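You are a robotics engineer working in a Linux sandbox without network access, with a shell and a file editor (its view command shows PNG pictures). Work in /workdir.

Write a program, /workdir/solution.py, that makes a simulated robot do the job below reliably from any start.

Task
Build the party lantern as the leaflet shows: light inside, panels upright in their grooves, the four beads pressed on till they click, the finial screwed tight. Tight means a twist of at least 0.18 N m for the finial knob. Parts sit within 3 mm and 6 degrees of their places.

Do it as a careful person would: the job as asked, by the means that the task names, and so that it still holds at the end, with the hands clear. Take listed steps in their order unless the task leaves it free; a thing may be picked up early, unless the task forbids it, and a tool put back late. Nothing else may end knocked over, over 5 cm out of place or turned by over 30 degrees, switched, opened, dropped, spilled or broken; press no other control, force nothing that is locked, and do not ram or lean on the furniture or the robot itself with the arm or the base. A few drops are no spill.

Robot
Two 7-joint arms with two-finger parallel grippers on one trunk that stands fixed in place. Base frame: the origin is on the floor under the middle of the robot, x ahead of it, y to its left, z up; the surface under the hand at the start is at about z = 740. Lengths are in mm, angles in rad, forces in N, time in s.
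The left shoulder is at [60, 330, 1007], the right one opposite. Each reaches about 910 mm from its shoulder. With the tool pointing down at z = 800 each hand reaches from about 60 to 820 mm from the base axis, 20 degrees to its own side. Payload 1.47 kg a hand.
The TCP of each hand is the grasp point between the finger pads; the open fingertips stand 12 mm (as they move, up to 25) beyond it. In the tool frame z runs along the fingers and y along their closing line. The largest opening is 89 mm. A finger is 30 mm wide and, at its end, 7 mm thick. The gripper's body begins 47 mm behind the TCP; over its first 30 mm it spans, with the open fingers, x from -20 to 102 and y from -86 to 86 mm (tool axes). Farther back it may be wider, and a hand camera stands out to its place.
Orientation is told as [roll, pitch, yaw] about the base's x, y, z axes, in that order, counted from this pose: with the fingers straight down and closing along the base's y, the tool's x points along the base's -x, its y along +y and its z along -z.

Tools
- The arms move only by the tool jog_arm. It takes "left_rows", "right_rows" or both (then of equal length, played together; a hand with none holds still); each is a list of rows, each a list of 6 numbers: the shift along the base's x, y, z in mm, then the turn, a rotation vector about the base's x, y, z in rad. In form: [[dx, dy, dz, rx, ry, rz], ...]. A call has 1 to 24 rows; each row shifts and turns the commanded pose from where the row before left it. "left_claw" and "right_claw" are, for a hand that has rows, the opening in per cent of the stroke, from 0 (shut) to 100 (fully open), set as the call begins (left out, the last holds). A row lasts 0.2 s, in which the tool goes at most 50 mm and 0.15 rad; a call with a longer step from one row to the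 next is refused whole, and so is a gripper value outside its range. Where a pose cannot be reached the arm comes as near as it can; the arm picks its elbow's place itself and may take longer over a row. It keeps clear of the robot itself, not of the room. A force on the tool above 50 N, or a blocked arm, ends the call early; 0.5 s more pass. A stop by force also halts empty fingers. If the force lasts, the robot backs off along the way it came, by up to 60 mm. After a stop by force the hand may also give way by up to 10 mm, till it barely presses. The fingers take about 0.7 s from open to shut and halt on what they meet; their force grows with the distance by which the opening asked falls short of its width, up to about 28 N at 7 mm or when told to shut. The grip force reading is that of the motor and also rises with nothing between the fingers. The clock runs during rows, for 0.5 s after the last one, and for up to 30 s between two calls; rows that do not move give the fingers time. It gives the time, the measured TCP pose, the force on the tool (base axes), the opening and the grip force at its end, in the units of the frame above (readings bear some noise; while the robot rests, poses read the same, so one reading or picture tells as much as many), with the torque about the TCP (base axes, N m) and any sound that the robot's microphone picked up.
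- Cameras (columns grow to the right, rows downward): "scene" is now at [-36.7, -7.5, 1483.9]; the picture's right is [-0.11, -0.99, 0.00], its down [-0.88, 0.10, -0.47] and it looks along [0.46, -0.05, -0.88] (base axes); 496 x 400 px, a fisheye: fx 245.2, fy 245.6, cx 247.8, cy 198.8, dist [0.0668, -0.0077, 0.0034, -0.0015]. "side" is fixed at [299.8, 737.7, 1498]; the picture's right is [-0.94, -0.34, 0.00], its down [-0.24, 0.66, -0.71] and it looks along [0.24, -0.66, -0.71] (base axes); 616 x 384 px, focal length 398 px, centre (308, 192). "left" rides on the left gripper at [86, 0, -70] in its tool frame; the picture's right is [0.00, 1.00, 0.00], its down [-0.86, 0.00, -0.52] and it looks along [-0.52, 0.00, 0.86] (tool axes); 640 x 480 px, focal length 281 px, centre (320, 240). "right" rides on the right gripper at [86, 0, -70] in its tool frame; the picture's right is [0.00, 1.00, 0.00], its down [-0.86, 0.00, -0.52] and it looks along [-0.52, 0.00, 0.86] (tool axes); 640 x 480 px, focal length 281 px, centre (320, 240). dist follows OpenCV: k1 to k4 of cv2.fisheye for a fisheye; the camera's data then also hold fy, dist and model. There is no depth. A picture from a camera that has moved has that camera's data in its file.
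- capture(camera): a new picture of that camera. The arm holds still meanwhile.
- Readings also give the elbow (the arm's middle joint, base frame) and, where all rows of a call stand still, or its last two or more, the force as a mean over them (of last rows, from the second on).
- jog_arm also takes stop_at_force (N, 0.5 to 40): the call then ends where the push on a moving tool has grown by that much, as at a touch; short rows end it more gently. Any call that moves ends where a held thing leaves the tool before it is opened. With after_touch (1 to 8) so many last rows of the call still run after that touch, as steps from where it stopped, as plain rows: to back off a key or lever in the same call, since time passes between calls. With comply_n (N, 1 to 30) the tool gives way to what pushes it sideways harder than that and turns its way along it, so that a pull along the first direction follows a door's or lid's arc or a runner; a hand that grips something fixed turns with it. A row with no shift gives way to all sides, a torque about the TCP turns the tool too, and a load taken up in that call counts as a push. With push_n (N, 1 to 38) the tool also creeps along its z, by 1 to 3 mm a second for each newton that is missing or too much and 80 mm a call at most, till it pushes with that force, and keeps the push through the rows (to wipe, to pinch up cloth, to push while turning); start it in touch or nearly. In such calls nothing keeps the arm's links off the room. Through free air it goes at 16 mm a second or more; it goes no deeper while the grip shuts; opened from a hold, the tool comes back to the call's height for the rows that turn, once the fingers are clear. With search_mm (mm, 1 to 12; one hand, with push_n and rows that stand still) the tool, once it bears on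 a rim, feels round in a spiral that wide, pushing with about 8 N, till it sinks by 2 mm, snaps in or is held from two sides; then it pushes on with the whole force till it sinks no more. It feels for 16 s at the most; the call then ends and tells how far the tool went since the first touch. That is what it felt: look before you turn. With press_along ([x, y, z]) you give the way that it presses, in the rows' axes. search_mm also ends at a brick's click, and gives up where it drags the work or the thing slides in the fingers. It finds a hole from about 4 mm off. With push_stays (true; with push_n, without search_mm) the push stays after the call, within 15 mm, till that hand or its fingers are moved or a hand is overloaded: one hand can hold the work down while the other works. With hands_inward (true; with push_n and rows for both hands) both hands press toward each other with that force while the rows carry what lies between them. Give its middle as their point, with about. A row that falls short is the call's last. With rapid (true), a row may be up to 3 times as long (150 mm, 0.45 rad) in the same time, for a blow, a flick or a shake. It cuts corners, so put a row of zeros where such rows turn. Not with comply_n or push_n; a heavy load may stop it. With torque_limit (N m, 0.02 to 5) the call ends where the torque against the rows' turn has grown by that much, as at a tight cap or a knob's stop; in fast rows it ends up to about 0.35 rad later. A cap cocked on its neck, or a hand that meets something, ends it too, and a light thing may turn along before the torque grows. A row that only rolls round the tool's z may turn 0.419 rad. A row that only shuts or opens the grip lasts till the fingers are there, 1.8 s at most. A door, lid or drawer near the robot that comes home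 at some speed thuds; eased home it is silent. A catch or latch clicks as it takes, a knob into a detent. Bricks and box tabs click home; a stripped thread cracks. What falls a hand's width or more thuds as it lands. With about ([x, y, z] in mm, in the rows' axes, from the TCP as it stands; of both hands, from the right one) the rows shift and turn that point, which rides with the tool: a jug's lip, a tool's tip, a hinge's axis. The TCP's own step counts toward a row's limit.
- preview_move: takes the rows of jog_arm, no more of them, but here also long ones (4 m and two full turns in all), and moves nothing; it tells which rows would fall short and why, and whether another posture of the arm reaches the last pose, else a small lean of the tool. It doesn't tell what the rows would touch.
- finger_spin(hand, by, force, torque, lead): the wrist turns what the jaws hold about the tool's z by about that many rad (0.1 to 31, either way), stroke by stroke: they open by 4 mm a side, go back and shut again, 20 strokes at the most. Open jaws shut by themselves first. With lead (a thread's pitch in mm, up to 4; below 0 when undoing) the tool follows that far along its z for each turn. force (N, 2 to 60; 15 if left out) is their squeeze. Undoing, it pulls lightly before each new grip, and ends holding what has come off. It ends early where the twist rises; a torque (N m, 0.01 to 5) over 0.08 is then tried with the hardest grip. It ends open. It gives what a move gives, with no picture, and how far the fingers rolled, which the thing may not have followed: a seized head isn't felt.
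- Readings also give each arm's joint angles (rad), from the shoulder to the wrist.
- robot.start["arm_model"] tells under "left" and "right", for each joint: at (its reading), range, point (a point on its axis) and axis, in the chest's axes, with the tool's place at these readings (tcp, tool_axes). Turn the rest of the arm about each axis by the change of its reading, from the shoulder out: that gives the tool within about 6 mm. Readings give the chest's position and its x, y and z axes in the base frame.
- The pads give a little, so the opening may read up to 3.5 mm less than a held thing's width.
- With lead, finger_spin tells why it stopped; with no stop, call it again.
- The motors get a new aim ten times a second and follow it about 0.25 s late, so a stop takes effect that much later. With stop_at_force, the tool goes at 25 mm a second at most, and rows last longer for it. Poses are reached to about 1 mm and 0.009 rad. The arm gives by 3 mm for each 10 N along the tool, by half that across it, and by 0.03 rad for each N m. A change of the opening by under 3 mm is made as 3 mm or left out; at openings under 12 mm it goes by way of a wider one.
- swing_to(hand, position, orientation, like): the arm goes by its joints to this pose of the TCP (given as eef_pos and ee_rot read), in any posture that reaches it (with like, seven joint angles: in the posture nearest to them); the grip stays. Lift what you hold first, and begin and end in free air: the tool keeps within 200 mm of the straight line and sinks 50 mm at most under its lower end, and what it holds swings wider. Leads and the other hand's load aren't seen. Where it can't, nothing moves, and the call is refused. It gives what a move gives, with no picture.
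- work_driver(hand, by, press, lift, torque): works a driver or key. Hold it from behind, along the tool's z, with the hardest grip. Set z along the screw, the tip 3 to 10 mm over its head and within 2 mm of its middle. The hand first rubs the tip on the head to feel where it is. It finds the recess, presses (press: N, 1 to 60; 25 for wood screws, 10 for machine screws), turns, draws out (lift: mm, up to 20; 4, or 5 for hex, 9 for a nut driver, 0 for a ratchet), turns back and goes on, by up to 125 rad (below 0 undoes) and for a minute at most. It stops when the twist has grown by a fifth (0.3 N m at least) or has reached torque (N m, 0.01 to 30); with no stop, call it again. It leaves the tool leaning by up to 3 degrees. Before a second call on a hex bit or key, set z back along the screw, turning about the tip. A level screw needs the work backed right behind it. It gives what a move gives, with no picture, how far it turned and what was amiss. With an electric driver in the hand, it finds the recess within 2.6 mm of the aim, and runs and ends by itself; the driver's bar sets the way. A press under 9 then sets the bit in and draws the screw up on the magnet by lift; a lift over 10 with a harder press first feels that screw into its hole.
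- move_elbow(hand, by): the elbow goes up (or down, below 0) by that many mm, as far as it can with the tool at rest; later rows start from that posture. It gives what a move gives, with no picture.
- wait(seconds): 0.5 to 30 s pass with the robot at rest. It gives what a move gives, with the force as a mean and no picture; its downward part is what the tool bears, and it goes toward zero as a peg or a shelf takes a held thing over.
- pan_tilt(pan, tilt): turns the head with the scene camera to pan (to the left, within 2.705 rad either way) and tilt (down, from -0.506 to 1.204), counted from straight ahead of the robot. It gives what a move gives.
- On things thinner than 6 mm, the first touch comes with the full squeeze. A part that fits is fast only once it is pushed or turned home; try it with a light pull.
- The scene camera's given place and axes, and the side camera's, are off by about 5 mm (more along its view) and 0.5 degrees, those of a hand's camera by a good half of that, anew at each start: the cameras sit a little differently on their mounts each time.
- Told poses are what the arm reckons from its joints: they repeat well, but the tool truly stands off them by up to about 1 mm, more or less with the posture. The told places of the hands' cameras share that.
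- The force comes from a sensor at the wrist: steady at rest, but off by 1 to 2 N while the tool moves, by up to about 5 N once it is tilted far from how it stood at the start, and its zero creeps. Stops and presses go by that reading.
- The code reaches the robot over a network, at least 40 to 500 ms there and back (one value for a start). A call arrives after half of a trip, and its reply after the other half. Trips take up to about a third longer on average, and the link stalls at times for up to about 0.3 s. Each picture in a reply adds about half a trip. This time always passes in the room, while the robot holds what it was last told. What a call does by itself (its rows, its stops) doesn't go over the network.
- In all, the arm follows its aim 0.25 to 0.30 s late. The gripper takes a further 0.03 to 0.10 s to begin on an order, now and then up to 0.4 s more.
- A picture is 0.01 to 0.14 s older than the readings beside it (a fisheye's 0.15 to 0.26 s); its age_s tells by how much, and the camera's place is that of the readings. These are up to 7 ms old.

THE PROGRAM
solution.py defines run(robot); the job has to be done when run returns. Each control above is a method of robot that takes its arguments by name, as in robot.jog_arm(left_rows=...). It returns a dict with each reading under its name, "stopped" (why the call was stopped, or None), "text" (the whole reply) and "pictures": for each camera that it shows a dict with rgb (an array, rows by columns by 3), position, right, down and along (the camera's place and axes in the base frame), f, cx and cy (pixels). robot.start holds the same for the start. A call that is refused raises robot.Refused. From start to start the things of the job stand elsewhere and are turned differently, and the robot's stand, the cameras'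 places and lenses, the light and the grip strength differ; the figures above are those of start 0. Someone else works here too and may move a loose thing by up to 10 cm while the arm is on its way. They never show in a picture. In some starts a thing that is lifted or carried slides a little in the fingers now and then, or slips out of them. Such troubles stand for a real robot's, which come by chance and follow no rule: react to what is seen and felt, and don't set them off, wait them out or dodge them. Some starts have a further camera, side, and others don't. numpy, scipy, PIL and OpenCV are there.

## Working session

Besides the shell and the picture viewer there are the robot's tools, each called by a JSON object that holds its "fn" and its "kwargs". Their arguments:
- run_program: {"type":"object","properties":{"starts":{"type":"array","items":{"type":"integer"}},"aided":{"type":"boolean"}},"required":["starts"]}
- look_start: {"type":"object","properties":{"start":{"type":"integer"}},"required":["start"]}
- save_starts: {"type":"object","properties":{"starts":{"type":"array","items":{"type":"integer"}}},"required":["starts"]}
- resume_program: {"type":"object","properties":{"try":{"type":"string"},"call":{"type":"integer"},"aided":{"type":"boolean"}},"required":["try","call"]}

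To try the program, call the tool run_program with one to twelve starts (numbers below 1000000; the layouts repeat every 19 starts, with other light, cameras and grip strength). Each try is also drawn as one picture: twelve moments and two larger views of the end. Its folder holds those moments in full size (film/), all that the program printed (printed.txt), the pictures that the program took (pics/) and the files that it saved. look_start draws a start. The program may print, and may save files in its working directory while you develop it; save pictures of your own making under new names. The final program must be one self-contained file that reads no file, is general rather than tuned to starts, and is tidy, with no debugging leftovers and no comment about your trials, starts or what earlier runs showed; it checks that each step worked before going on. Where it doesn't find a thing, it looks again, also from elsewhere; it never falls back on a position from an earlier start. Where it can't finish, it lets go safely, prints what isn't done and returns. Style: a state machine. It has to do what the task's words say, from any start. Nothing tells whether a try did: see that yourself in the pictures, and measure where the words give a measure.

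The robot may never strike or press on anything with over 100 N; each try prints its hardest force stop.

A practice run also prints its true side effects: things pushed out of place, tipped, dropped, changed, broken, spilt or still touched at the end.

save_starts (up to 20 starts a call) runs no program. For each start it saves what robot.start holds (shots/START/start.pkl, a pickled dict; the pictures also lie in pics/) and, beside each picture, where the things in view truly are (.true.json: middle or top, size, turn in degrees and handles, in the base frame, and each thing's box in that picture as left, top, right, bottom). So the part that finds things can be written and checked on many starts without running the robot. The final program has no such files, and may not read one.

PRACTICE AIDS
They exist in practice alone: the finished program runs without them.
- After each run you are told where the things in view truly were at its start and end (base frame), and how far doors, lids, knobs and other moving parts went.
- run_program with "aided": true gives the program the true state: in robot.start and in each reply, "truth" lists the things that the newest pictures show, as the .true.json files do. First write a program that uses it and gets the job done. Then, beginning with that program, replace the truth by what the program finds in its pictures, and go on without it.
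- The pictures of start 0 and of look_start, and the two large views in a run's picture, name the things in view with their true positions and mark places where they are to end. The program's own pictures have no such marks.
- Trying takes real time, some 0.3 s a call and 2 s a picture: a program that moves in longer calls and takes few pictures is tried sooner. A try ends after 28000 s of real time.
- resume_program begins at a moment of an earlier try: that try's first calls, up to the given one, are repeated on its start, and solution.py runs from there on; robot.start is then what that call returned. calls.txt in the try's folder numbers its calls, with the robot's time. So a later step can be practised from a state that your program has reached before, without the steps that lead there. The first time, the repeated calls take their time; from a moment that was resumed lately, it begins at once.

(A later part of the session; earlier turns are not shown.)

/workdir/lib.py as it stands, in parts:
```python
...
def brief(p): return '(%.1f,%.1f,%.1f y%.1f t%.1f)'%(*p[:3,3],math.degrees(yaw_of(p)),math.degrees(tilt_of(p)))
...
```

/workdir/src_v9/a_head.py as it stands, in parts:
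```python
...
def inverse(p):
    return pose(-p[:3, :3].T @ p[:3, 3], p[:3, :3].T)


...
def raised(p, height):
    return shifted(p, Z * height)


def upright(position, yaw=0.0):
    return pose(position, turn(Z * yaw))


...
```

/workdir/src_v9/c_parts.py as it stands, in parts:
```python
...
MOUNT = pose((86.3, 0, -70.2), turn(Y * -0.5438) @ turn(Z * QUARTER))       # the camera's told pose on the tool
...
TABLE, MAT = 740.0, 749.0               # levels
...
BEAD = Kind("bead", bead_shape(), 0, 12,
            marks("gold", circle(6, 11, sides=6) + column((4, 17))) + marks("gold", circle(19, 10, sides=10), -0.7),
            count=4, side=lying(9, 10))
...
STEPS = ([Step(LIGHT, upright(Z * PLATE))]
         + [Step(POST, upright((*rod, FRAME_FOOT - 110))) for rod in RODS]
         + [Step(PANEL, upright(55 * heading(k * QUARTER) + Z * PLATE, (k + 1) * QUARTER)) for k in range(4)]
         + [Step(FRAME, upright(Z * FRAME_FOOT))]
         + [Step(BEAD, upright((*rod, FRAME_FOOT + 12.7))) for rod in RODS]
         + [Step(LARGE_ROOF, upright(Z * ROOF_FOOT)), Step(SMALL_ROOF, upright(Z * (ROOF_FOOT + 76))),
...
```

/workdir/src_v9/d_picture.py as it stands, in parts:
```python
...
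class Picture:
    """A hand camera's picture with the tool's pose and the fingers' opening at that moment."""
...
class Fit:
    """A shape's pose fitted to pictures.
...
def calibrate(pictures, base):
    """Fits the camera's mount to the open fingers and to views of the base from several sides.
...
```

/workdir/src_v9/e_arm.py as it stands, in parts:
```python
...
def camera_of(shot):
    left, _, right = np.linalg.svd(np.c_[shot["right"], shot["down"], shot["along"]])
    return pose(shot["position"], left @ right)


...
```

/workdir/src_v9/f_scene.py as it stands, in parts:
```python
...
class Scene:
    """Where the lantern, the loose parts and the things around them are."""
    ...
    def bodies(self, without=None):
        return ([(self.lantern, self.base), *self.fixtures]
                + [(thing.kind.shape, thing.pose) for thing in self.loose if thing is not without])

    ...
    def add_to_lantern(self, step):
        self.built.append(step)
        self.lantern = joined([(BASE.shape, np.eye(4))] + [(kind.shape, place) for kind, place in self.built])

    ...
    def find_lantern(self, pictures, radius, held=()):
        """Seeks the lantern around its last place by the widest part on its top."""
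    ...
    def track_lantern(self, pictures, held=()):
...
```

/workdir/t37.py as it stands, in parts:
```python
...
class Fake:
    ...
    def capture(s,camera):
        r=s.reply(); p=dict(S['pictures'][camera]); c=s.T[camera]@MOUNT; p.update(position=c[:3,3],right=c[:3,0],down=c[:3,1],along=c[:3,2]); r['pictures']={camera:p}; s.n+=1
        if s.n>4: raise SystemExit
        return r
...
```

```bash
cd /workdir; sed -n 1800,2418p solution.py
```

```text
# ------------------------------------------------------------------ the state machine

class Builder:
    """Each state is a method that does its share of the work and gives the next state."""

    TRIES = 14          # for each part
    HOME = 2.5          # how near a part has to be to its place
    TWIST = 0.25        # N m, for the finial

    def __init__(self, robot):
        self.robot, self.scene = robot, Scene()
        self.arms = [Arm(robot, "left"), Arm(robot, "right")]
        self.planner = Planner(self.scene, self.arms)
        self.state, self.todo, self.tries = "begin", list(STEPS), 0
        self.unmeasured, self.views = list(self.arms), []
        self.thing = self.plan = self.lost_at = self.shift = None
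        self.afterwards, self.doubts, self.pulls, self.tight = None, [], 0, False

    def run(self):
        while self.state:
            try:
                self.state = getattr(self, self.state)()
            except (Trouble, self.robot.Refused) as trouble:
                print(f"{self.state}: {trouble}")
                self.tries += 1
                ending = {"give_up": "finish", "finish": None}
                self.state = ending.get(self.state, "recover" if self.tries < self.TRIES + 4 else "give_up")
        left = [f"{name} ({count})" for name, count in Counter(step.kind.name for step in self.todo).items()]
        print("Not done: " + ", ".join(left + self.doubts) if left + self.doubts else "The lantern is built.")

    # ---- helpers

    @property
    def arm(self):
        return self.planner.working

    @property
    def step(self):
        return self.todo[0]

    @property
    def width(self):
        return GRIPS[self.thing.kind].width

    @property
    def held(self):
        """The held part's pose in the tool's frame, or None."""
        return self.plan.arm.load[0][1] if self.plan and self.plan.arm.load else None

    @held.setter
    def held(self, at):
        self.plan.arm.load = [] if at is None else [(self.thing.kind.shape, at)]

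    @property
    def clicked(self):
        return any(arm.clicked for arm in self.arms)

    def may_draw(self):
        """Whether the lantern still offers a hold to slide it by."""
        return self.pulls < 4 and any(step.kind is LARGE_ROOF for step in self.todo)

    def travel(self, arm, goal, opening=None, exact=True):
        self.planner.hand_over_to(arm)
        arm.move(self.planner.route(arm, goal, max(arm.opening, opening or 0)), opening, exact)

    def look_at(self, point, height, twist=None, arm=None):
        if arm is None:
            arm = min((arm for arm in self.arms if not arm.load),
                      key=lambda a: np.linalg.norm(point - a.shoulder) - 150 * (a is self.arm))
        if twist is None:
            twist = float(np.clip(arm.twist, -2, 2))
        self.travel(arm, self.planner.view(arm, point, height, twist), STROKE, exact=False)
        return arm.look()

    def look_again(self, point, height):
        """Looks at the point from another side."""
        return self.look_at(point, height, self.arm.twist - math.copysign(1.6, self.arm.twist), self.arm)

    def seek(self, pictures, centre, radius):
        self.scene.find((LARGE_ROOF, FRAME, SMALL_ROOF, LIGHT, POST, PANEL, BEAD, FINIAL), pictures,
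                        self.scene.spots(centre, radius))

    def scan(self, point):
        """Seeks the missing parts around a point, from two sides if need be; a broad one may jut out high."""
        pictures, level = [], MAT + self.scene.deck() if self.step.kind in BROAD else point[2]
        for look in (self.look_at, self.look_again):
            if self.scene.missing(self.step.kind):
                pictures.append(look(point, level + 165 - point[2]))
                self.seek(pictures, point, 260)

    def lose(self, thing):
        self.lost_at = thing.middle
        self.scene.loose.remove(thing)
        return "choose"

    def holding(self):
        """Whether the fingers are shut on the part; a knob that is only moved aside may sit askew in them."""
        slack, askew = min(5.0, 0.6 * self.width), self.thing.kind in KNOBS and not self.plan.seats
        return -slack < self.plan.arm.opening - self.width < slack + 3 * askew

    def expect_held(self):
        if not self.holding():
            raise Trouble(f"the {self.thing.kind.name} has left the fingers")

    def see_held(self, carried=True):
        """Takes a picture, and measures in it how the part sits in the fingers."""
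        self.expect_held()
        picture = self.arm.look()
        fit = self.scene.fit_held(self.thing.kind, self.held, picture, carried)
        if fit.support > 0.35:
            held, planned = inverse(picture.tool) @ fit.pose, inverse(self.plan.hold.tool)
            if fit.level_support < 0.3:
                held[[0, 2], 3] = self.held[[0, 2], 3]
            self.held = pose(held[:3, 3], planned[:3, :3]) if gap_between(held, planned)[1] < 0.02 else held
        return picture

    def sees_lantern(self, picture):
        """Measures where the lantern stands, which may have been pushed."""
        scene, held = self.scene, [(shape, picture.tool @ at) for shape, at in self.arm.load]
        return scene.track_lantern([picture], held) or (scene.find_lantern([picture], 130, held)
                                                        and scene.track_lantern([picture], held))

    def pick_pose(self):
        """The pose in which the part is to be taken, moved as it has been seen to move since the plan was made."""
        return self.thing.kind.nearest(self.thing.pose, self.plan.seen) @ inverse(self.plan.seen) @ self.plan.pick.part

    def goal(self):
        """The pose in which the part is to be left."""
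        if not self.plan.seats:
            return self.plan.put.part
        depth = RIMS[self.thing.kind][0]
        entry = self.scene.base @ raised(self.step.place, depth)
        return self.thing.kind.nearest(upright(entry[:3, 3] - Z * depth, yaw_of(entry)), self.plan.put.part)

    def short_by(self):
        """How far the held part is above its place."""
        return (self.plan.arm.tool @ self.held)[2, 3] - self.goal()[2, 3]

    def in_place(self, at):
        """Whether a pose is that of this step's part in the lantern."""
        kind = self.step.kind
        distance, angle = gap_between(kind.nearest(self.scene.base @ self.step.place, at), at)
        return distance < (5.0 if kind is FINIAL else self.HOME + 0.5) and angle < 0.07

    def left_at_place(self):
        """Whether the part has been let go at its place."""
        return (self.thing in self.scene.loose and self.plan is not None and self.plan.seats
                and apart(self.thing.pose, self.goal()) < 20)

    def let_go(self):
        """Opens the fingers and lifts them off the part."""
        arm, thing = self.arm, self.thing
        thing.pose, thing.sure, self.held = arm.tool @ self.held, False, None
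        self.scene.loose.append(thing)
        arm.set_fingers(self.width + GAP)
        arm.rise()

    # ---- states: finding

    def begin(self):
        """Finds the base in the first pictures, or else by looking over the table."""
        if self.scene.find_lantern([arm.picture(self.robot.start["pictures"][arm.side]) for arm in self.arms], 400):
            return "measure"
        self.afterwards = "measure"
        return "relocate"

    def relocate(self):
        """Looks for the lantern from above, further and further from its last place."""
        scene = self.scene
        for shift in ((0, 0), (-90, 90), (-90, -90), (60, 200), (60, -200), (-150, 300), (-150, -300)):
            point = np.r_[scene.base[:2, 3] + shift, MAT]
            if scene.find_lantern([self.look_at(point, scene.lantern.high[2] + 80)], 400):
                return self.afterwards
        self.tries += 3
        raise Trouble("the lantern is not in view")

    def measure(self):
        """Measures one arm's camera on the base, and has it look over its side of the kit."""
        scene, arm = self.scene, self.unmeasured[0]
        views, side = [], math.copysign(1, arm.twist)
        for twist in (1.9, 0.3, -1.4):
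            views.append(self.look_at(scene.base[:3, 3], 195, side * twist, arm))
        if not scene.find_lantern(views[-1:], 140):
            self.tries, self.afterwards = self.tries + 1, "choose"
            return "relocate"
        base, support = calibrate(views, scene.base)
        if support < 0.5:
            raise Trouble("the views of the base don't agree")
        scene.base, arm.mount = base, views[0].mount
        views += [self.look_at(base[:3, 3] + (-60, across * arm.sign, 0), 215, None, arm) for across in (200, 380)]
        self.views += views
        self.unmeasured.remove(arm)
        return "choose"

    def take_stock(self):
        """Finds the mat, the leaflet and the parts in the pictures taken so far."""
        scene = self.scene
        if not scene.find_store(self.views):
            self.views = [self.look_at(scene.base[:3, 3] + 230 * heading(self.tries + k * FULL / 6), 220)
                          for k in range(6)]
            raise Trouble("the posts and panels were not found")
        scene.find_leaflet(self.views)
        self.seek(self.views, apply(scene.mat, (*MAT_MIDDLE, 0)), 520)
        self.views, self.tries = [], 0
        return "choose"

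    def search(self):
        """Looks where a part was last seen and, if there is no other of its kind, all over the mat and around it."""
        scene, kind = self.scene, self.step.kind
        points = [apply(scene.mat, (*(MAT_MIDDLE + (x, y)), 0)) for x in (-130, 110) for y in range(-380, 381, 190)]
        point = np.r_[(self.arm.tool[:3, 3] if self.lost_at is None else self.lost_at)[:2], MAT]
        self.lost_at = None
        if scene.deck() > PLATE and apart(pose(point), scene.base) < 160:       # it may be caught on the lantern
            self.scan(scene.base[:3, 3] + Z * scene.deck())
        self.scan(point)
        while not any(thing.kind is kind for thing in scene.loose):
            if not points:
                self.tries += 4
                raise Trouble(f"the {kind.name} was not found")
            points.sort(key=lambda p: -np.linalg.norm(p - point))
            point = points.pop()
            self.scan(point)
        return "choose"

    def inspect(self):
        """Looks closely, from two sides, at a part that lies or leans."""
        scene, thing = self.scene, self.thing
        point = np.r_[thing.middle[:2], max(MAT, thing.middle[2] - 60)]
        pictures = [self.look_at(point, 90), self.look_again(point, 90)]
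        found = scene.sightings(thing.kind, pictures, scene.spots(point, 24), thing)
        if not found:
            self.tries += 1
            return self.lose(thing)
        thing.kind, thing.pose, thing.sure = found[0].kind, found[0].fit.pose, True
        done = thing.kind is self.step.kind and self.left_at_place() and self.in_place(thing.pose)
        return "tick_off" if done else "choose"

    def choose(self):
        """Picks a part for the next step, and plans how to move it."""
        if not self.todo or self.tries >= self.TRIES:
            return "give_up"
        if self.unmeasured or self.scene.mat is None:
            return "measure" if self.unmeasured else "take_stock"
        planner, place = self.planner, self.step.place
        if self.may_draw() and planner.overreach() > 0:
            self.shift = planner.lantern_shift()
            return "draw_lantern"
        things = [thing for thing in self.scene.loose if thing.kind is self.step.kind]
        if not things or self.lost_at is not None:
            return "search"
        target = self.scene.base @ place
        things.sort(key=lambda t: (t is not self.thing, np.linalg.norm((t.middle - target[:3, 3])[:2]) > 90,
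                                   tilt_of(t.pose) > 0.3, abs(t.pose[0, 3] - target[0, 3])))
        for self.thing in things:
            if not self.thing.sure:
                return "inspect"
            self.plan = planner.plan(self.thing, place)
            if self.plan:
                return "approach"
        if any(thing.failed for thing in things):
            for thing in things:
                thing.failed.clear()
            return "choose"
        return "make_room"

    def make_room(self):
        """Moves what keeps the hand from a fallen part: the lantern, or another loose part."""
        scene, planner, thing = self.scene, self.planner, self.thing
        self.tries += 2

        def gap(shape, at):
            return clearance(shape, at, thing.kind.shape, thing.pose, 45)

        if thing.kind is not PANEL and thing.kind.shape.bottom(thing.pose) < MAT + 5:
            others = [other for other in scene.loose if other is not thing and other.kind not in LONG]
            for other in sorted(others, key=lambda other: gap(other.kind.shape, other.pose)):
                if gap(other.kind.shape, other.pose) < min(45, gap(BASE.shape, scene.base)):
                    self.thing, self.plan = other, planner.to_its_foot(other)
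                    if self.plan:
                        return "approach"
            self.shift = planner.lantern_shift(thing)
            if self.may_draw() and self.shift.any():
                return "draw_lantern"
        raise Trouble(f"there is no way to take the {thing.kind.name}")

    def draw_lantern(self):
        """Slides the lantern a little way over the mat."""
        scene, before = self.scene, self.scene.base
        self.pulls, self.afterwards = self.pulls + 1, "choose"
        arm, tool, width = self.planner.handle(self.shift)
        self.travel(arm, raised(tool, 45), width + GAP + 4)
        if not self.sees_lantern(arm.look()) or apart(scene.base, before) > 10:
            return "relocate"
        arm.move([raised(scene.base @ inverse(before) @ tool, 45)])
        if arm.lower(45, 6):
            raise Trouble("the fingers met something on the lantern")
        arm.set_fingers(0)
        start = arm.tool
        if arm.opening > 1.5:
            arm.follow([shifted(arm.aim, self.shift * share) for share in np.linspace(0.1, 1, 10)], stop_at_force=15)
        scene.base = shifted(scene.base, (arm.tool - start)[:3, 3] * (1, 1, 0))
        arm.set_fingers(width + GAP + 4)
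        arm.rise()
        return "choose" if self.sees_lantern(arm.look()) else "relocate"

    # ---- states: taking

    def approach(self):
        """Goes above the part, and makes sure that it still is where it was."""
        plan, thing = self.plan, self.thing
        hover = raised(plan.pick.part, plan.pick.lift) @ plan.hold.tool
        self.travel(plan.arm, hover @ pose(-Z * plan.hold.back), self.width + GAP)
        self.tries += 1
        support = self.scene.track(thing, self.arm.look())
        if support < Scene.GLIMPSED:
            return self.lose(thing)
        if support < Scene.SEEN:
            thing.failed.append((plan.arm, plan.pick.part @ plan.hold.tool))
            return "inspect"
        distance, angle = gap_between(self.pick_pose(), plan.pick.part)
        if distance > 4 or angle > 0.15:
            thing.sure = self.scene.stands_on_mat(thing.kind, thing.pose)
            return "choose"
        return "reach"

    def reach(self):
        """Feels down around the part; under the edge of a fallen panel the fingers come in at a slant."""
        arm, plan, thing = self.arm, self.plan, self.thing
        part, back = self.pick_pose(), plan.hold.back
        thing.failed.append((arm, plan.pick.part @ plan.hold.tool))
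        arm.move([raised(part, plan.pick.lift) @ plan.hold.tool @ pose(-Z * back)])
        stopped = arm.lower(plan.pick.lift, 6)
        if back and not stopped:
            self.scene.track(thing, arm.look())
            part = self.pick_pose()
            arm.settle(np.eye(4), part @ plan.hold.tool @ pose(-Z * back), 1.0)
            stopped = arm.follow([arm.aim @ pose(Z * step) for step in np.arange(2, back + 1, 2)], stop_at_force=4)
        if stopped:
            if arm.tool[2, 3] > (part @ plan.hold.tool)[2, 3] + 2.5:
                raise Trouble(f"the fingers met something beside the {thing.kind.name}")
            arm.follow([raised(arm.tool, 0.5 if back else 1.5)])
        if self.scene.track(thing, arm.look()) < Scene.GLIMPSED or apart(self.pick_pose(), part) > 3.5:
            raise Trouble(f"the {thing.kind.name} is not between the fingers")
        return "grasp"

    def grasp(self):
        """Closes on the part and lifts it."""
        arm, plan, thing, part = self.arm, self.plan, self.thing, self.pick_pose()
        hover = raised(part, plan.pick.lift) @ plan.hold.tool
        start, unloaded = arm.aim, arm.force
        arm.set_fingers(0)
        if not (self.holding() or plan.hold.back and arm.opening > self.width):     # lifting squares it
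            raise Trouble(f"the fingers closed to {arm.opening:.0f} mm on the {thing.kind.name}")
        held = inverse(plan.hold.tool)
        held[[0, 2], 3] = (inverse(arm.tool) @ part)[[0, 2], 3]
        self.held = held
        self.scene.loose.remove(thing)
        if thing.kind is FINIAL and plan.seats and gap_between(part, self.goal())[0] < 10 and tilt_of(part) < 0.1:
            return "screw"          # it sits on its thread, and lifting it would lift the roofs
        for way, options in (([raised(arm.aim, 12), raised(arm.aim, 28)], {"stop_at_force": 12}), ([hover], {})):
            if arm.follow(way, **options) or unloaded[2] - arm.force[2] > 6.5:      # heavier than any part
                self.expect_held()
                arm.lower(arm.tool[2, 3] - start[2, 3], 25)
                self.let_go()
                raise Trouble(f"the {thing.kind.name} did not come free")
        thing.failed.clear()
        self.see_held(carried=False)
        return "carry"

    def carry(self):
        """Takes the part to just above where it is to go."""
        for arm in self.arms:
            arm.clicked = False
        arm = self.plan.arm
        hover = raised(self.goal(), self.plan.put.lift) @ inverse(self.held)
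        if self.plan.seats and arm.span(hover) > arm.SPAN + 4:
            return "take_back"
        self.travel(arm, arm.within_reach(raised(hover, 35 if self.thing.kind in LONG else 16)))
        if arm.follow([hover], stop_at_force=6):        # the part may have slid down on the way
            arm.follow([raised(arm.aim, 5)])
        return "line_up" if self.plan.seats else "find_slot" if self.thing.kind is PANEL else "set_down"

    def take_back(self):
        self.plan = self.plan._replace(put=self.plan.pick, seats=False)
        return "carry"

    def set_down(self):
        """Leaves the part on the mat, to be taken again with a better hold."""
        arm, put = self.arm, self.plan.put
        self.see_held()
        arm.move([raised(put.part, put.lift) @ inverse(self.held)])
        if arm.lower(put.lift, 4):
            arm.follow([raised(arm.tool, 1.0)])
        self.let_go()
        self.thing.pose = self.scene.at_rest(self.thing.kind, self.thing.pose, MAT)
        return "choose"

    def find_slot(self):
        """Brings a panel that had fallen exactly over the slot of a rack."""
        arm, put = self.arm, self.plan.put
        for _ in range(2):
            picture = self.see_held()
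            moved = self.scene.track_rack(put.part @ pose(PANEL.shape.middle), picture,
                                          [(PANEL.shape, picture.tool @ self.held)])
            put = put._replace(part=moved @ put.part)
            self.plan = self.plan._replace(put=put)
            arm.move([raised(put.part, put.lift) @ inverse(self.held)])
            arm.settle(self.held, raised(put.part, put.lift), 1.0)
        return "enter"

    # ---- states: placing

    def line_up(self):
        """Brings the held part exactly over its place, as the hand's camera sees both."""
        arm = self.arm
        for _ in range(3):
            if not self.sees_lantern(self.see_held()):
                self.tries, self.afterwards = self.tries + 1, "carry"
                return "relocate" if self.tries < self.TRIES else "take_back"
            wanted = raised(self.goal(), self.plan.put.lift)
            error = step_between(arm.tool @ self.held, wanted)
            if np.abs(error[:2]).max() > 12 or np.abs(error[3:]).max() > 0.15:
                self.tries += 1
                return "carry" if self.tries < self.TRIES else "take_back"
            arm.settle(self.held, wanted, 1.0 if self.thing.kind in (*LONG, FINIAL) else 1.4)
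            if np.abs(error[:2]).max() < 2.5 and np.abs(error[3:]).max() < 0.025:
                break
        return "enter" if self.thing.kind is PANEL else "seat"

    def enter(self):
        """Tries a panel on its grooves or its slot with a light touch, since a hard one would swing it."""
        arm, last = self.arm, np.zeros(2)
        if self.plan.seats:     # low enough, whether it has slid or not
            low = RIMS[PANEL][0] - 7 - np.clip((self.held - inverse(self.plan.hold.tool))[2, 3], 0, 25)
            shifts = [(1.3, 0), (0, 0.9), (2.5, 0), (4, 0)]
        else:
            low, shifts = 8, [(0, 0.8), (0, 1.6), (0, 2.4)]
        for shift in [last, *(side * np.array(shift) for shift in shifts for side in (1, -1))]:
            if shift.any():
                above = raised(arm.aim, 4)
                arm.follow([above, above, shifted(above, self.goal()[:3, :2] @ (shift - last))])
            for _ in range(2):
                stopped = arm.creep(self.short_by() - low, 3)
                self.expect_held()
                if not stopped:
                    return "seat" if self.plan.seats else "leave_in_rack"
            last = shift
        raise Trouble("the panel does not find its way in")

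    def leave_in_rack(self):
        self.arm.creep(self.short_by() - 1, 3)
        self.let_go()
        return "choose"

    def seat(self):
        """Lowers the part till it is home, feeling for the way in where it stays on a rim."""
        arm, kind = self.arm, self.thing.kind
        home = 9.5 if kind in KNOBS else 8 if kind is PANEL else self.HOME      # nothing stops a panel that low
        for _ in range(8):
            depth = self.short_by()
            arm.lower(depth + 2.5, 6, [depth - rim for rim in RIMS[kind]])
            self.expect_held()
            if self.short_by() < home:
                return {BEAD: "click", FINIAL: "screw"}.get(kind, "release")
            if self.short_by() > depth - 2:
                depth = self.short_by()
                if kind is not PANEL:
                    arm.press(10, 0.4, search_mm=3)
                if self.short_by() > max(depth - 2, home):
                    break
        if self.tries > 1 and self.short_by() < 20 and kind not in KNOBS:
            return "release"        # it may have slid in the fingers unseen; the check will tell
        raise Trouble(f"the {kind.name} stops {self.short_by():.0f} mm short of its place")

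    def click(self):
        """Presses the bead on as hard as the fingers can hold it."""
        arm = self.arm
        if not self.clicked:
            arm.press(17, 1.6, comply_n=2)
        if self.short_by() > 6 and not self.clicked:
            raise Trouble("the bead does not go onto its rod")
        self.let_go()
        return "check" if self.clicked else "press_home"

    def press_home(self):
        """Presses the bead on with the shut fingertips, harder each time, till it clicks."""
        def above():
            return self.goal()[:3, 3] + Z * (BEAD.shape.high[2] + 20)

        self.tries += 2
        point = above()
        arm, hover = self.planner.tips_at(point)
        self.travel(arm, hover, 0)
        if not self.sees_lantern(arm.look()) or np.linalg.norm(above() - point) > 8:
            return "check"
        arm.settle(np.eye(4), shifted(hover, above() - point), 1.0)
        if arm.lower(24, 4, [12]):
            for force in (24, 31, 38):
                if not self.clicked:
                    arm.press(force, 1.6, comply_n=2)
            for _ in range(5):
                if not self.clicked and 30 < np.linalg.norm(arm.force) < 46.5:
                    arm.jog([np.r_[-Z, 0, 0, 0], np.zeros(6), np.zeros(6)])
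            arm.follow([raised(arm.aim, 20)])
        arm.rise(self.width + GAP)
        return "check"

    def screw(self):
        """Runs the finial down its thread till it bears."""
        arm, lowest = self.arm, (self.goal() @ inverse(self.held))[2, 3] - 1
        for _ in range(4):
            arm.spin(31, force=20, torque=0.08, lead=1.25)
            stopped = arm.stopped
            if arm.tool[2, 3] < lowest:
                arm.move([raised(arm.aim, lowest + 2 - arm.tool[2, 3])])
            if stopped:
                break
        return "tighten"

    def tighten(self):
        """Turns the finial with the hardest grip till the twist is reached, pressing so that the lantern stays put."""
        arm = self.arm
        for _ in range(4):
            if arm.twist < -1.8:
                arm.move(arm.sweep(arm.aim, arm.posed(arm.aim[:3, 3], -0.5), arm.twist))
            arm.set_fingers(0)
            self.expect_held()
            arm.jog([np.r_[0, 0, 0, -0.018 * Z]] * 24, torque_limit=self.TWIST, push_n=4, press_along=[0, 0, -1])
            self.tight = "torque" in str(arm.stopped)
            if self.tight:
                return "release"
            arm.set_fingers(self.width + GAP)
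        self.tries += 3
        return "screw" if self.tries < self.TRIES else "give_up"

    def release(self):
        self.let_go()
        return "check"

    def check(self):
        """Looks whether the part sits in its place, from two sides if in doubt; else it is taken up again."""
        scene, thing, kind, placed = self.scene, self.thing, self.thing.kind, False
        for look in (self.arm.look, lambda: self.look_again(self.goal()[:3, 3] + Z * kind.shape.high[2], 90)):
            picture = look()
            placed |= self.sees_lantern(picture)
            place = kind.nearest(scene.base @ self.step.place, thing.pose)
            fit = max((Fit(kind.shape, raised(place, height), [picture], [0.5, 0.5, 3, 0.01, 0.01, 0.02],
                           scene.bodies(thing)) for height in (0, *RIMS[kind])), key=lambda fit: fit.support)
            seen = fit.support > (0.8 if not placed else 0.5 if kind is FINIAL else 0.66)
            if seen:
                thing.pose, thing.sure = fit.pose, True
            if (seen and self.in_place(fit.pose)) or (kind is BEAD and self.clicked):
                return "tick_off"
        self.tries += 1
        if self.tight and not thing.sure:
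            return "tick_off"       # the twist has told that it is on
        if not placed and self.tries < self.TRIES:
            self.afterwards = "check"
            return "relocate"
        print(f"check: the {kind.name} is not in its place")
        return "choose"

    def tick_off(self):
        """Goes on to the next step, once a bead has clicked and the finial is tight."""
        kind = self.thing.kind
        if kind is BEAD and not self.clicked:
            if self.tries < self.TRIES - 4:
                return "press_home"
            self.doubts.append("a bead has not clicked")
        if kind is FINIAL and not self.tight:
            return "choose"
        self.scene.loose.remove(self.thing)
        self.scene.add_to_lantern(self.todo.pop(0))
        self.tries, self.thing = 0, None
        return "choose"

    # ---- states: trouble and the end

    def recover(self):
        """Gets the hand clear, and goes on from what it finds between its fingers."""
        arm = self.arm
        if arm is None:
            return "choose"
        if self.held is not None:
            self.planner.working = arm = self.plan.arm
            if self.holding():
                over_place = apart(arm.tool @ self.held, self.goal()) < 20
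                rise = self.plan.put.lift - self.short_by() if over_place else 30
                if not arm.follow([arm.within_reach(raised(arm.aim, max(rise, 5)))], stop_at_force=15):
                    return "carry" if self.tries < self.TRIES or not self.plan.seats else "take_back"
            self.let_go()
            return "check" if self.left_at_place() else self.lose(self.thing)
        if self.thing in self.scene.loose and apart(self.thing.pose, self.scene.base) > 90:
            self.thing.sure = False
            arm.set_fingers(max(arm.opening, self.width + GAP))
        if self.plan and self.plan.hold.back:
            arm.follow([arm.aim @ pose(-Z * self.plan.hold.back)], stop_at_force=15)
        arm.move([arm.within_reach(raised(arm.aim, np.clip(1000 - arm.aim[2, 3], 5, 70)))])
        return "check" if self.left_at_place() else "choose"

    def give_up(self):
        """Sets down what is still held, right where it is."""
        if self.held is not None:
            self.planner.working = arm = self.plan.arm
            if self.holding():
                arm.lower(arm.tool[2, 3] - MAT, 4)
            self.let_go()
        return "finish"

    def finish(self):
        """Takes the hands away from the work."""
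        for arm in self.arms:
            self.planner.park(arm)


def run(robot):
    Builder(robot).run()
```

View /workdir/runs/026_start107/film.png

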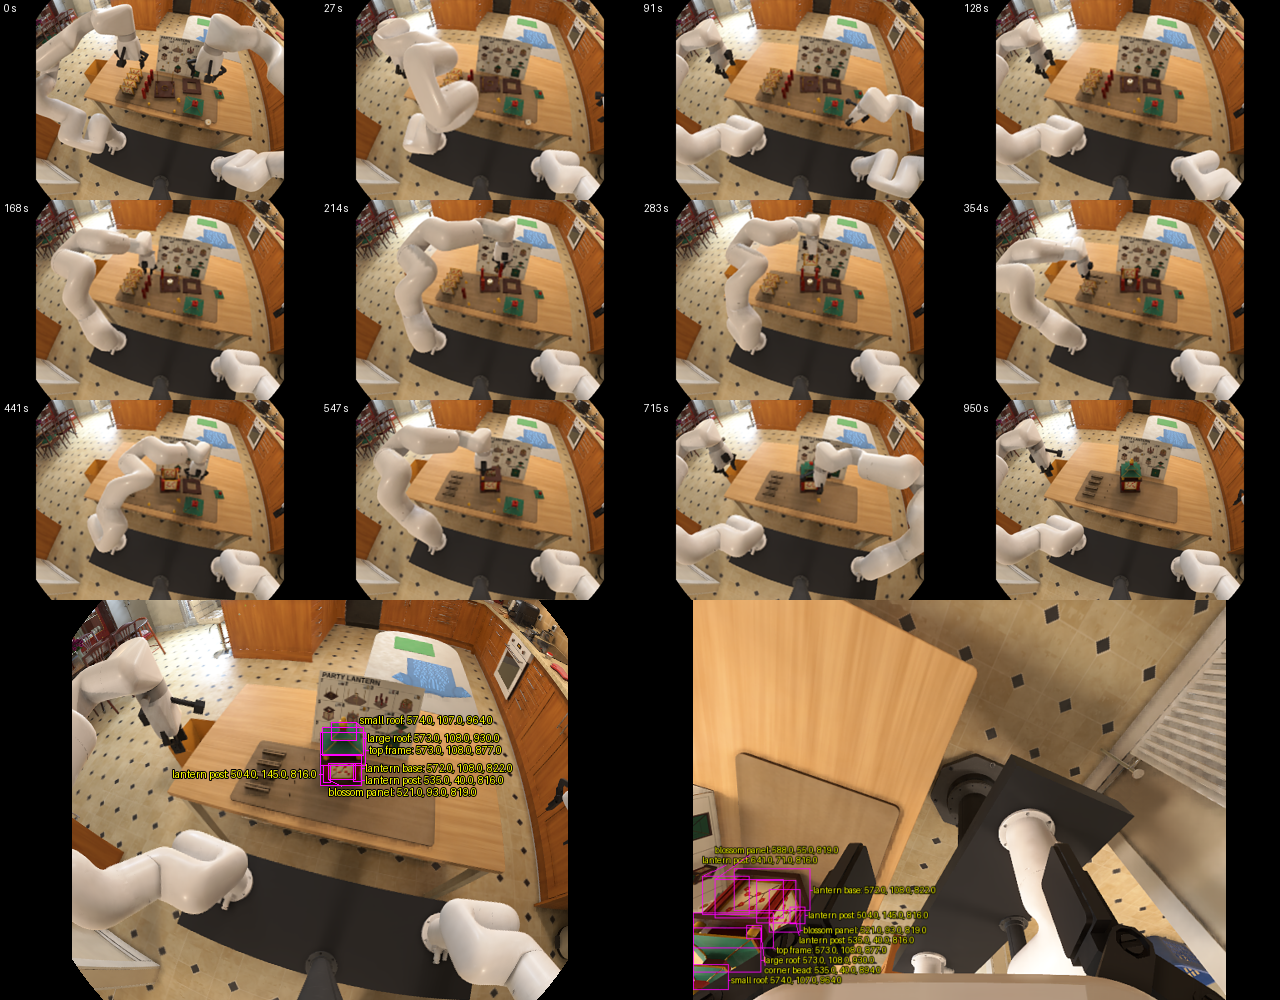

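```bash
cd /workdir; cat > t43.py <<'EOF'
"""where the base stands in each hand picture of a final-build run, beside where the tool is"""
from lib import *
from lib import _Im
import glob
d=glob.glob(f'runs/{sys.argv[1]}')[0]
F=sorted((f for f in glob.glob(d+'/pics/*.png') if 'left' in f or 'right' in f),key=lambda f:int(f.split('/')[-1].split('_')[0]))
T=[l.split()[1] for l in open(d+'/calls.txt') if 'capture' in l]
print(len(F),len(T))
def load(f,op,mount=MOUNT):
    s=json.load(open(f[:-3]+'json')); s['rgb']=np.array(_Im.open(f).convert('RGB')); return Picture(s,camera_of(s)@inverse(MOUNT),mount,op)
sc=Scene(); sc.find_lantern([load(f,88.7) for f in F[:2]],400); print('start',brief(sc.base))
for f,t in list(zip(F[2:],T))[:int(sys.argv[2])]:
    p=load(f,60); b=sc.base
    ok=sc.track_lantern([p]) or (np.hypot(*(p.tool[:2,3]-b[:2,3]))<160 and sc.find_lantern([p],130) and sc.track_lantern([p]))
    if not ok: sc.base=b
    print(f.split('/')[-1],t,'tool',p.tool[:3,3].round(0),'base',brief(sc.base) if ok else '-',flush=True)
EOF
python t43.py 026_start107 45
```

```text
116 114
start (520.6,136.3,749.0 y13.6 t0.0)
005_left.png 9.8 tool [500. 112. 944.] base (572.7,112.6,746.7 y16.5 t0.2)
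008_left.png 13.8 tool [546. 116. 944.] base (569.9,110.7,746.5 y16.7 t0.2)
010_left.png 17.9 tool [539. 164. 943.] base (571.5,106.3,746.3 y16.6 t0.1)
013_left.png 21.3 tool [524. 350. 963.] base (572.7,107.9,748.0 y16.6 t0.1)
015_left.png 23.6 tool [512. 532. 963.] base (573.6,109.1,748.0 y16.4 t0.0)
021_right.png 36.2 tool [543. 126. 943.] base (575.3,107.1,745.2 y16.5 t0.4)
023_right.png 40.1 tool [577. 127. 944.] base (570.9,105.7,745.1 y16.6 t0.3)
026_right.png 44.3 tool [597.  89. 944.] base (569.9,110.6,745.2 y16.6 t0.2)
028_right.png 48.1 tool [ 539. -123.  963.] base (569.6,107.7,747.2 y16.5 t0.1)
031_right.png 50.5 tool [ 529. -309.  963.] base -
034_right.png 83.6 tool [ 313. -198.  839.] base -
036_right.png 87.5 tool [ 313. -219.  839.] base -
041_right.png 94.1 tool [ 328. -209.  837.] base -
045_right.png 98.8 tool [ 328. -209.  782.] base -
049_right.png 103.4 tool [ 328. -208.  836.] base -
053_right.png 111.0 tool [574.  99. 938.] base (571.3,111.8,745.5 y16.6 t0.2)
059_right.png 122.2 tool [574. 100. 856.] base (571.7,112.4,744.8 y16.5 t0.2)
067_left.png 135.7 tool [588. 259. 903.] base (570.1,108.5,746.0 y16.7 t0.2)
070_left.png 140.4 tool [589. 257. 848.] base (570.7,108.5,746.4 y16.6 t0.2)
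075_left.png 144.8 tool [589. 257. 903.] base (570.1,108.6,746.0 y16.7 t0.2)
078_left.png 149.8 tool [ 609.  178. 1002.] base (570.5,108.2,747.4 y16.7 t0.1)
084_left.png 162.3 tool [610. 178. 913.] base (570.5,108.3,746.3 y16.8 t0.2)
088_left.png 166.5 tool [529. 258. 904.] base (570.2,109.1,745.7 y16.8 t0.2)
092_left.png 171.9 tool [530. 258. 849.] base (570.6,108.9,746.1 y16.9 t0.1)
096_left.png 176.3 tool [529. 257. 904.] base (570.3,109.2,745.8 y16.8 t0.2)
100_left.png 181.2 tool [ 503.  148. 1003.] base (570.3,108.8,746.5 y16.8 t0.2)
106_left.png 193.8 tool [505. 147. 916.] base (570.5,109.1,746.2 y16.6 t0.2)
110_left.png 197.7 tool [469. 258. 903.] base (571.4,110.8,748.6 y16.4 t0.0)
114_left.png 202.3 tool [470. 257. 849.] base (571.8,111.0,748.6 y16.4 t0.0)
118_left.png 206.9 tool [470. 256. 904.] base (571.4,110.5,748.4 y16.5 t0.0)
121_left.png 212.6 tool [ 535.   42. 1002.] base (570.1,108.6,747.0 y16.6 t0.1)
129_left.png 226.2 tool [537.  42. 916.] base (570.8,108.5,746.7 y16.6 t0.0)
133_left.png 230.7 tool [409. 258. 903.] base -
136_left.png 235.4 tool [410. 257. 849.] base (570.8,111.0,748.6 y16.3 t0.0)
141_left.png 240.0 tool [410. 256. 903.] base -
144_left.png 245.9 tool [ 642.   73. 1003.] base (571.3,108.3,748.1 y16.7 t0.1)
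149_left.png 257.3 tool [642.  73. 914.] base (571.0,108.2,746.7 y16.6 t0.1)
153_left.png 262.8 tool [589. 389. 896.] base -
156_left.png 268.1 tool [587. 386. 826.] base (572.9,111.5,748.4 y16.6 t0.0)
161_left.png 273.6 tool [588. 386. 896.] base -
166_left.png 283.5 tool [627. 124. 981.] base (571.8,112.8,747.2 y16.8 t0.2)
174_left.png 302.6 tool [626. 125. 899.] base (571.7,112.3,746.7 y16.6 t0.2)
178_left.png 307.1 tool [528. 387. 895.] base -
181_left.png 312.5 tool [525. 385. 826.] base -
186_left.png 317.1 tool [526. 384. 897.] base -
```

```bash
cd /workdir; cat > t44.py <<'EOF'
"""bead heights from several pictures of a final-build run"""
from lib import *
from lib import _Im
import glob
from multiprocessing import Pool
def one(d):
    F=sorted((f for f in glob.glob(d+'/pics/*.png') if '/000_' not in f),key=lambda f:int(f.split('/')[-1].split('_')[0]))
    def load(f,op,mount=MOUNT):
        s=json.load(open(f[:-3]+'json')); s['rgb']=np.array(_Im.open(f).convert('RGB')); return Picture(s,camera_of(s)@inverse(MOUNT),mount,op)
    side=lambda f:'left' if 'left' in f else 'right'
    M={}
    for h in ('left','right'):
        fs=[f for f in F if side(f)==h]
        for k in range(0,7):
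            ps=[load(f,88.7) for f in fs[k:k+3]]; sc=Scene(); sc.base=upright((*ps[-1].tool[:2,3],MAT))
            if not sc.find_lantern(ps[-1:],200): continue
            b,s=calibrate(ps,sc.base)
            if s>0.5: M[h]=ps[0].mount; break
    p=load(F[-1],39.8,M[side(F[-1])]); sc=Scene(); sc.base=upright((*p.tool[:2,3],MAT))
    sc.built=list(STEPS[:-2]); sc.add_to_lantern(STEPS[-2]); sc.find_lantern([p],60) and sc.track_lantern([p])
    base=sc.base; sc=Scene(); sc.base=base; sc.built=list(STEPS[:9]); sc.add_to_lantern(STEPS[9])
    out=[d]; 
    for g in F[::-1][3:45][::-1]:
        q=load(g,32,M[side(g)])
        if np.hypot(*(q.tool[:2,3]-base[:2,3]))>330: continue
        sc.base=base
        if not sc.track_lantern([q]): continue
        fits=[max((Fit(BEAD.shape,raised(sc.base@st.place,h),[q],[.5,.5,3,.01,.01,.02],sc.bodies()) for h in (-3,0,4,8)),key=lambda f:f.support) for st in STEPS[10:14]]
        out.append('  %-14s tool %-18s '%(g.split('/')[-1],(inverse(base)@q.tool)[:3,3].round(0))+' '.join('%5.1f(%.2f)'%((inverse(sc.base@st.place)@f.pose)[2,3],f.support) if f.count>10 and f.support>.55 else '     -     ' for f,st in zip(fits,STEPS[10:14])))
    return '\n'.join(out)
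with Pool(4) as P:
    for o in P.map(one,[f'runs/026_start{s}' for s in sys.argv[1:]]): print(o)
EOF
python t44.py 100 110
```

```text
runs/026_start100
  346_left.png   tool [ 54.  54. 216.]     1.7(0.93)      -           -           -     
  360_left.png   tool [-46.  54. 191.]     0.7(0.91)      -           -           -     
  370_left.png   tool [-55.  55. 199.]     4.2(0.89)   1.8(0.76)      -           -     
  376_left.png   tool [-59.  59. 239.]     1.7(0.88)   2.6(0.94)      -           -     
  392_left.png   tool [-55. -56. 190.]    -0.1(0.82)   0.1(0.78)      -           -     
  403_left.png   tool [-55. -55. 200.]     0.1(0.88)   0.0(0.76)   0.2(0.81)      -     
  409_left.png   tool [-58. -51. 238.]     0.1(0.69)   0.3(0.81)   1.6(0.95)      -     
  429_left.png   tool [ 57. -51. 194.]        -       -0.1(0.64)  -0.5(0.76)      -     
  436_left.png   tool [ 56. -52. 221.]    -3.5(0.66)   0.3(0.75)  -1.0(0.69)   0.5(0.81)
  443_right.png  tool [-132. -191.  153.]      -           -           -           -     
  446_right.png  tool [-132. -192.   83.]      -           -           -           -     
  450_right.png  tool [-132. -192.  153.]      -           -           -           -     
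  486_right.png  tool [ -50. -298.   91.]      -           -           -           -     
  491_right.png  tool [ -40. -306.   77.]      -           -           -           -     
  498_right.png  tool [ -40. -307.   76.]      -           -           -           -     
  501_right.png  tool [ -15. -278.   72.]      -           -           -           -     
  507_right.png  tool [ -32. -255.   92.]      -           -           -           -     
runs/026_start110
  326_left.png   tool [-60.  57. 219.]     1.0(0.81)   2.0(0.95)      -           -     
  330_left.png   tool [-228.  109.   90.]      -           -           -           -     
  345_left.png   tool [-62. -62. 191.]        -        1.0(0.80)      -           -     
  355_left.png   tool [-54. -58. 199.]        -        1.2(0.82)   1.8(0.70)      -     
  361_left.png   tool [-58. -55. 236.]        -        1.5(0.90)   0.0(0.94)      -     
  366_left.png   tool [-198. -132.   90.]      -           -           -           -     
  381_right.png  tool [-196. -159.   90.]      -           -           -           -     
  386_right.png  tool [-202. -143.   63.]      -           -           -           -     
  396_right.png  tool [ 58. -48. 191.]     0.4(0.91)      -       -0.3(0.89)      -     
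  404_right.png  tool [ 56. -55. 199.]     2.4(0.87)      -       -0.1(0.83)  -1.1(0.72)
  412_right.png  tool [ 52. -56. 236.]     3.9(0.90)   0.6(0.90)   0.2(0.93)  -0.4(0.95)
  475_right.png  tool [  -8. -327.   71.]      -           -           -           -     
  486_right.png  tool [  -8. -310.   90.]      -           -           -           -     
  490_right.png  tool [   2. -320.   82.]      -           -           -           -     
```

```bash
cd /workdir; python - <<'EOF'
import glob
for s,name in ((100,'436_left'),(110,'412_right')):
    d=f'runs/026_start{s}'
    F=sorted((f for f in glob.glob(d+'/pics/*.png') if ('left' in f or 'right' in f) and '/000_' not in f),key=lambda f:int(f.split('/')[-1].split('_')[0]))
    C=[l.strip() for l in open(d+'/calls.txt') if 'capture' in l]
    i=[k for k,f in enumerate(F) if name in f][0]
    print(s,len(F),len(C),C[i],'| last',C[-1])
EOF
python t42.py 026 | cut -c1-90
cat > x_probe.py <<'EOF'
def run(robot):
    truth = robot.start.get("truth")
    things = truth.get("things", truth) if isinstance(truth, dict) else truth
    for thing in things or []:
        print(thing)
    for camera in ("left", "right"):
        truth = robot.capture(camera=camera).get("truth")
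        print("--", camera)
        for thing in (truth.get("things", truth) if isinstance(truth, dict) else truth) or []:
            if any(word in str(thing) for word in ("bead", "finial", "base", "frame")):
                print(thing)
EOF
cp x_probe.py solution.py
```

```text
100 118 118 395 627.6 s capture | last 489 902.6 s capture
110 119 119 367 710.0 s capture | last 461 1024.0 s capture
026_start100 finial off [ 0.4 -0.4  2.9] tilt 0.0 support 0.69 | beads dz -3.5(0.66) 0.3(0
026_start101 finial off [-0.   0.7  2. ] tilt 0.2 support 0.86 | beads dz 1.4(0.94) 0.8(0.
026_start102 finial off [0.2 0.5 2.1] tilt 0.1 support 0.85 | beads dz 1.0(0.75) 0.8(0.81)
026_start103 finial off [-0.   0.2  0.8] tilt 0.3 support 0.71 | beads dz 1.3(0.88) 0.3(0.
026_start104 finial off [ 0.1 -0.3  0.9] tilt 0.6 support 0.76 | beads dz -0.1(0.83) 0.2(0
026_start105 finial off [ 0.1 -0.4  1.7] tilt 0.3 support 0.72 | beads dz 0.9(0.85) 0.4(0.
026_start106 finial off [0.6 0.4 1.5] tilt 0.3 support 0.92 | beads dz 2.1(0.90) -0.5(0.82
026_start107 finial off [-0.1 -0.1 -1.2] tilt 0.2 support 0.72 | beads dz 1.1(0.93) hidden
026_start108 finial off [0.4 0.2 1.4] tilt 0.1 support 0.88 | beads dz -0.1(0.85) 0.4(0.88
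026_start109 finial off [ 0.4 -0.5  1.3] tilt 0.4 support 0.78 | beads dz -0.3(0.62) hidde
026_start110 finial off [-0.1  0.4  1.4] tilt 0.3 support 0.86 | beads dz 3.9(0.90) 0.7(0.
026_start111 finial off [-0.  -0.1  0.5] tilt 0.4 support 0.82 | beads dz -0.1(0.85) -0.1(
```

{"fn": "resume_program", "kwargs": {"try": "026_start100", "call": 395, "aided": true}}

```text
start 100: the program ran to its end; ended at 628 s after 2 calls; force stops 0; side effects: none; picture: runs/027_start100/film.png
truly, at the start (base frame, mm): lantern base middle [440.0, -50.0, 822.0], turned -90.0 degrees; battery light middle [224.0, -388.0, 768.0], turned 93.0 degrees; lantern post middle [310.0, 105.0, 804.0], turned -90.0 degrees; lantern post middle [370.0, 105.0, 804.0], turned -90.0 degrees; lantern post middle [430.0, 105.0, 804.0], turned -90.0 degrees; lantern post middle [490.0, 105.0, 804.0], turned -90.0 degrees; blossom panel middle [309.0, 235.0, 799.0], turned -90.0 degrees; blossom panel middle [369.0, 235.0, 799.0], turned -90.0 degrees; blossom panel middle [429.0, 235.0, 799.0], turned -90.0 degrees; blossom panel middle [489.0, 235.0, 799.0], turned -90.0 degrees; top frame middle [478.0, -235.0, 755.0], turned -90.0 degrees; large roof middle [313.0, -245.0, 804.0], turned -90.0 degrees; small roof middle [699.0, -380.0, 753.0], turned 103.0 degrees; corner bead middle [395.0, 145.0, 759.0], turned 70.0 degrees; corner bead middle [227.0, 234.0, 750.0], turned -151.0 degrees; corner bead middle [266.0, 171.0, 759.0], turned -4.0 degrees
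truly, at the end (base frame, mm): lantern base middle [440.0, -51.0, 822.0], turned -89.0 degrees; battery light middle [441.0, -50.0, 792.0], turned -164.0 degrees; lantern post middle [496.0, -105.0, 816.0], turned -89.0 degrees; lantern post middle [384.0, 3.0, 816.0], turned -88.0 degrees; lantern post middle [386.0, -107.0, 816.0], turned -89.0 degrees; lantern post middle [494.0, 5.0, 816.0], turned -89.0 degrees; blossom panel middle [441.0, -106.0, 819.0], turned 1.0 degrees; blossom panel middle [385.0, -51.0, 819.0], turned 91.0 degrees; blossom panel middle [439.0, 5.0, 819.0], turned 1.0 degrees; blossom panel middle [496.0, -50.0, 819.0], turned 91.0 degrees; top frame middle [441.0, -51.0, 877.0], turned 1.0 degrees; large roof middle [312.0, -245.0, 804.0], turned -90.0 degrees; small roof middle [699.0, -380.0, 753.0], turned 103.0 degrees; corner bead middle [494.0, 5.0, 894.0], turned 74.0 degrees; corner bead middle [496.0, -105.0, 894.0], turned 102.0 degrees; corner bead middle [386.0, -107.0, 894.0], turned -31.0 degrees
39.0, 5.0, 819.0], 'size': [96.0, 4.0, 101.0], 'yaw': 1.0, 'tilt': 0, 'foot_top_z': [769.0, 870.0]}
{'name': 'blossom panel', 'centre': [496.0, -50.0, 819.0], 'size': [96.0, 4.0, 101.0], 'yaw': 91.0, 'tilt': 0, 'foot_top_z': [769.0, 870.0]}
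{'name': 'top frame', 'centre': [441.0, -51.0, 877.0], 'size': [144.0, 144.0, 12.0], 'yaw': 1.0, 'tilt': 0, 'foot_top_z': [871.0, 883.0]}
{'name': 'large roof', 'centre': [312.0, -245.0, 804.0], 'size': [132.0, 132.0, 110.0], 'yaw': -90.0, 'tilt': 0, 'foot_top_z': [749.0, 859.0]}
{'name': 'small roof', 'centre': [699.0, -380.0, 753.0], 'size': [80.0, 80.0, 26.0], 'yaw': 103.0, 'tilt': 0, 'foot_top_z': [740.0, 766.0]}
{'name': 'corner bead', 'centre': [494.0, 5.0, 894.0], 'size': [18.0, 18.0, 21.0], 'yaw': 74.0, 'tilt': 0, 'foot_top_z': [883.0, 904.0]}
{'name': 'corner bead', 'centre': [496.0, -105.0, 894.0], 'size': [18.0, 18.0, 21.0], 'yaw': 102.0, 'tilt': 0, 'foot_top_z': [883.0, 904.0]}
{'name': 'corner bead', 'centre': [386.0, -107.0, 894.0], 'size': [18.0, 18.0, 21.0], 'yaw': -31.0, 'tilt': 0, 'foot_top_z': [883.0, 904.0]}
-- left
{'name': 'lantern base', 'centre': [440.0, -51.0, 822.0], 'size': [150.0, 150.0, 146.0], 'yaw': -89.0, 'tilt': 0, 'foot_top_z': [749.0, 895.0]}
{'name': 'top frame', 'centre': [441.0, -51.0, 877.0], 'size': [144.0, 144.0, 12.0], 'yaw': 1.0, 'tilt': 0, 'foot_top_z': [871.0, 883.0]}
{'name': 'corner bead', 'centre': [494.0, 5.0, 894.0], 'size': [18.0, 18.0, 21.0], 'yaw': 74.0, 'tilt': 0, 'foot_top_z': [883.0, 904.0]}
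{'name': 'corner bead', 'centre': [496.0, -105.0, 894.0], 'size': [18.0, 18.0, 21.0], 'yaw': 102.0, 'tilt': 0, 'foot_top_z': [883.0, 904.0]}
{'name': 'corner bead', 'centre': [386.0, -107.0, 894.0], 'size': [18.0, 18.0, 21.0], 'yaw': -31.0, 'tilt': 0, 'foot_top_z': [883.0, 904.0]}
-- right
{'name': 'lantern base', 'centre': [440.0, -51.0, 822.0], 'size': [150.0, 150.0, 146.0], 'yaw': -89.0, 'tilt': 0, 'foot_top_z': [749.0, 895.0]}
{'name': 'top frame', 'centre': [441.0, -51.0, 877.0], 'size': [144.0, 144.0, 12.0], 'yaw': 1.0, 'tilt': 0, 'foot_top_z': [871.0, 883.0]}
{'name': 'corner bead', 'centre': [494.0, 5.0, 894.0], 'size': [18.0, 18.0, 21.0], 'yaw': 74.0, 'tilt': 0, 'foot_top_z': [883.0, 904.0]}
{'name': 'corner bead', 'centre': [496.0, -105.0, 894.0], 'size': [18.0, 18.0, 21.0], 'yaw': 102.0, 'tilt': 0, 'foot_top_z': [883.0, 904.0]}
{'name': 'corner bead', 'centre': [386.0, -107.0, 894.0], 'size': [18.0, 18.0, 21.0], 'yaw': -31.0, 'tilt': 0, 'foot_top_z': [883.0, 904.0]}
```

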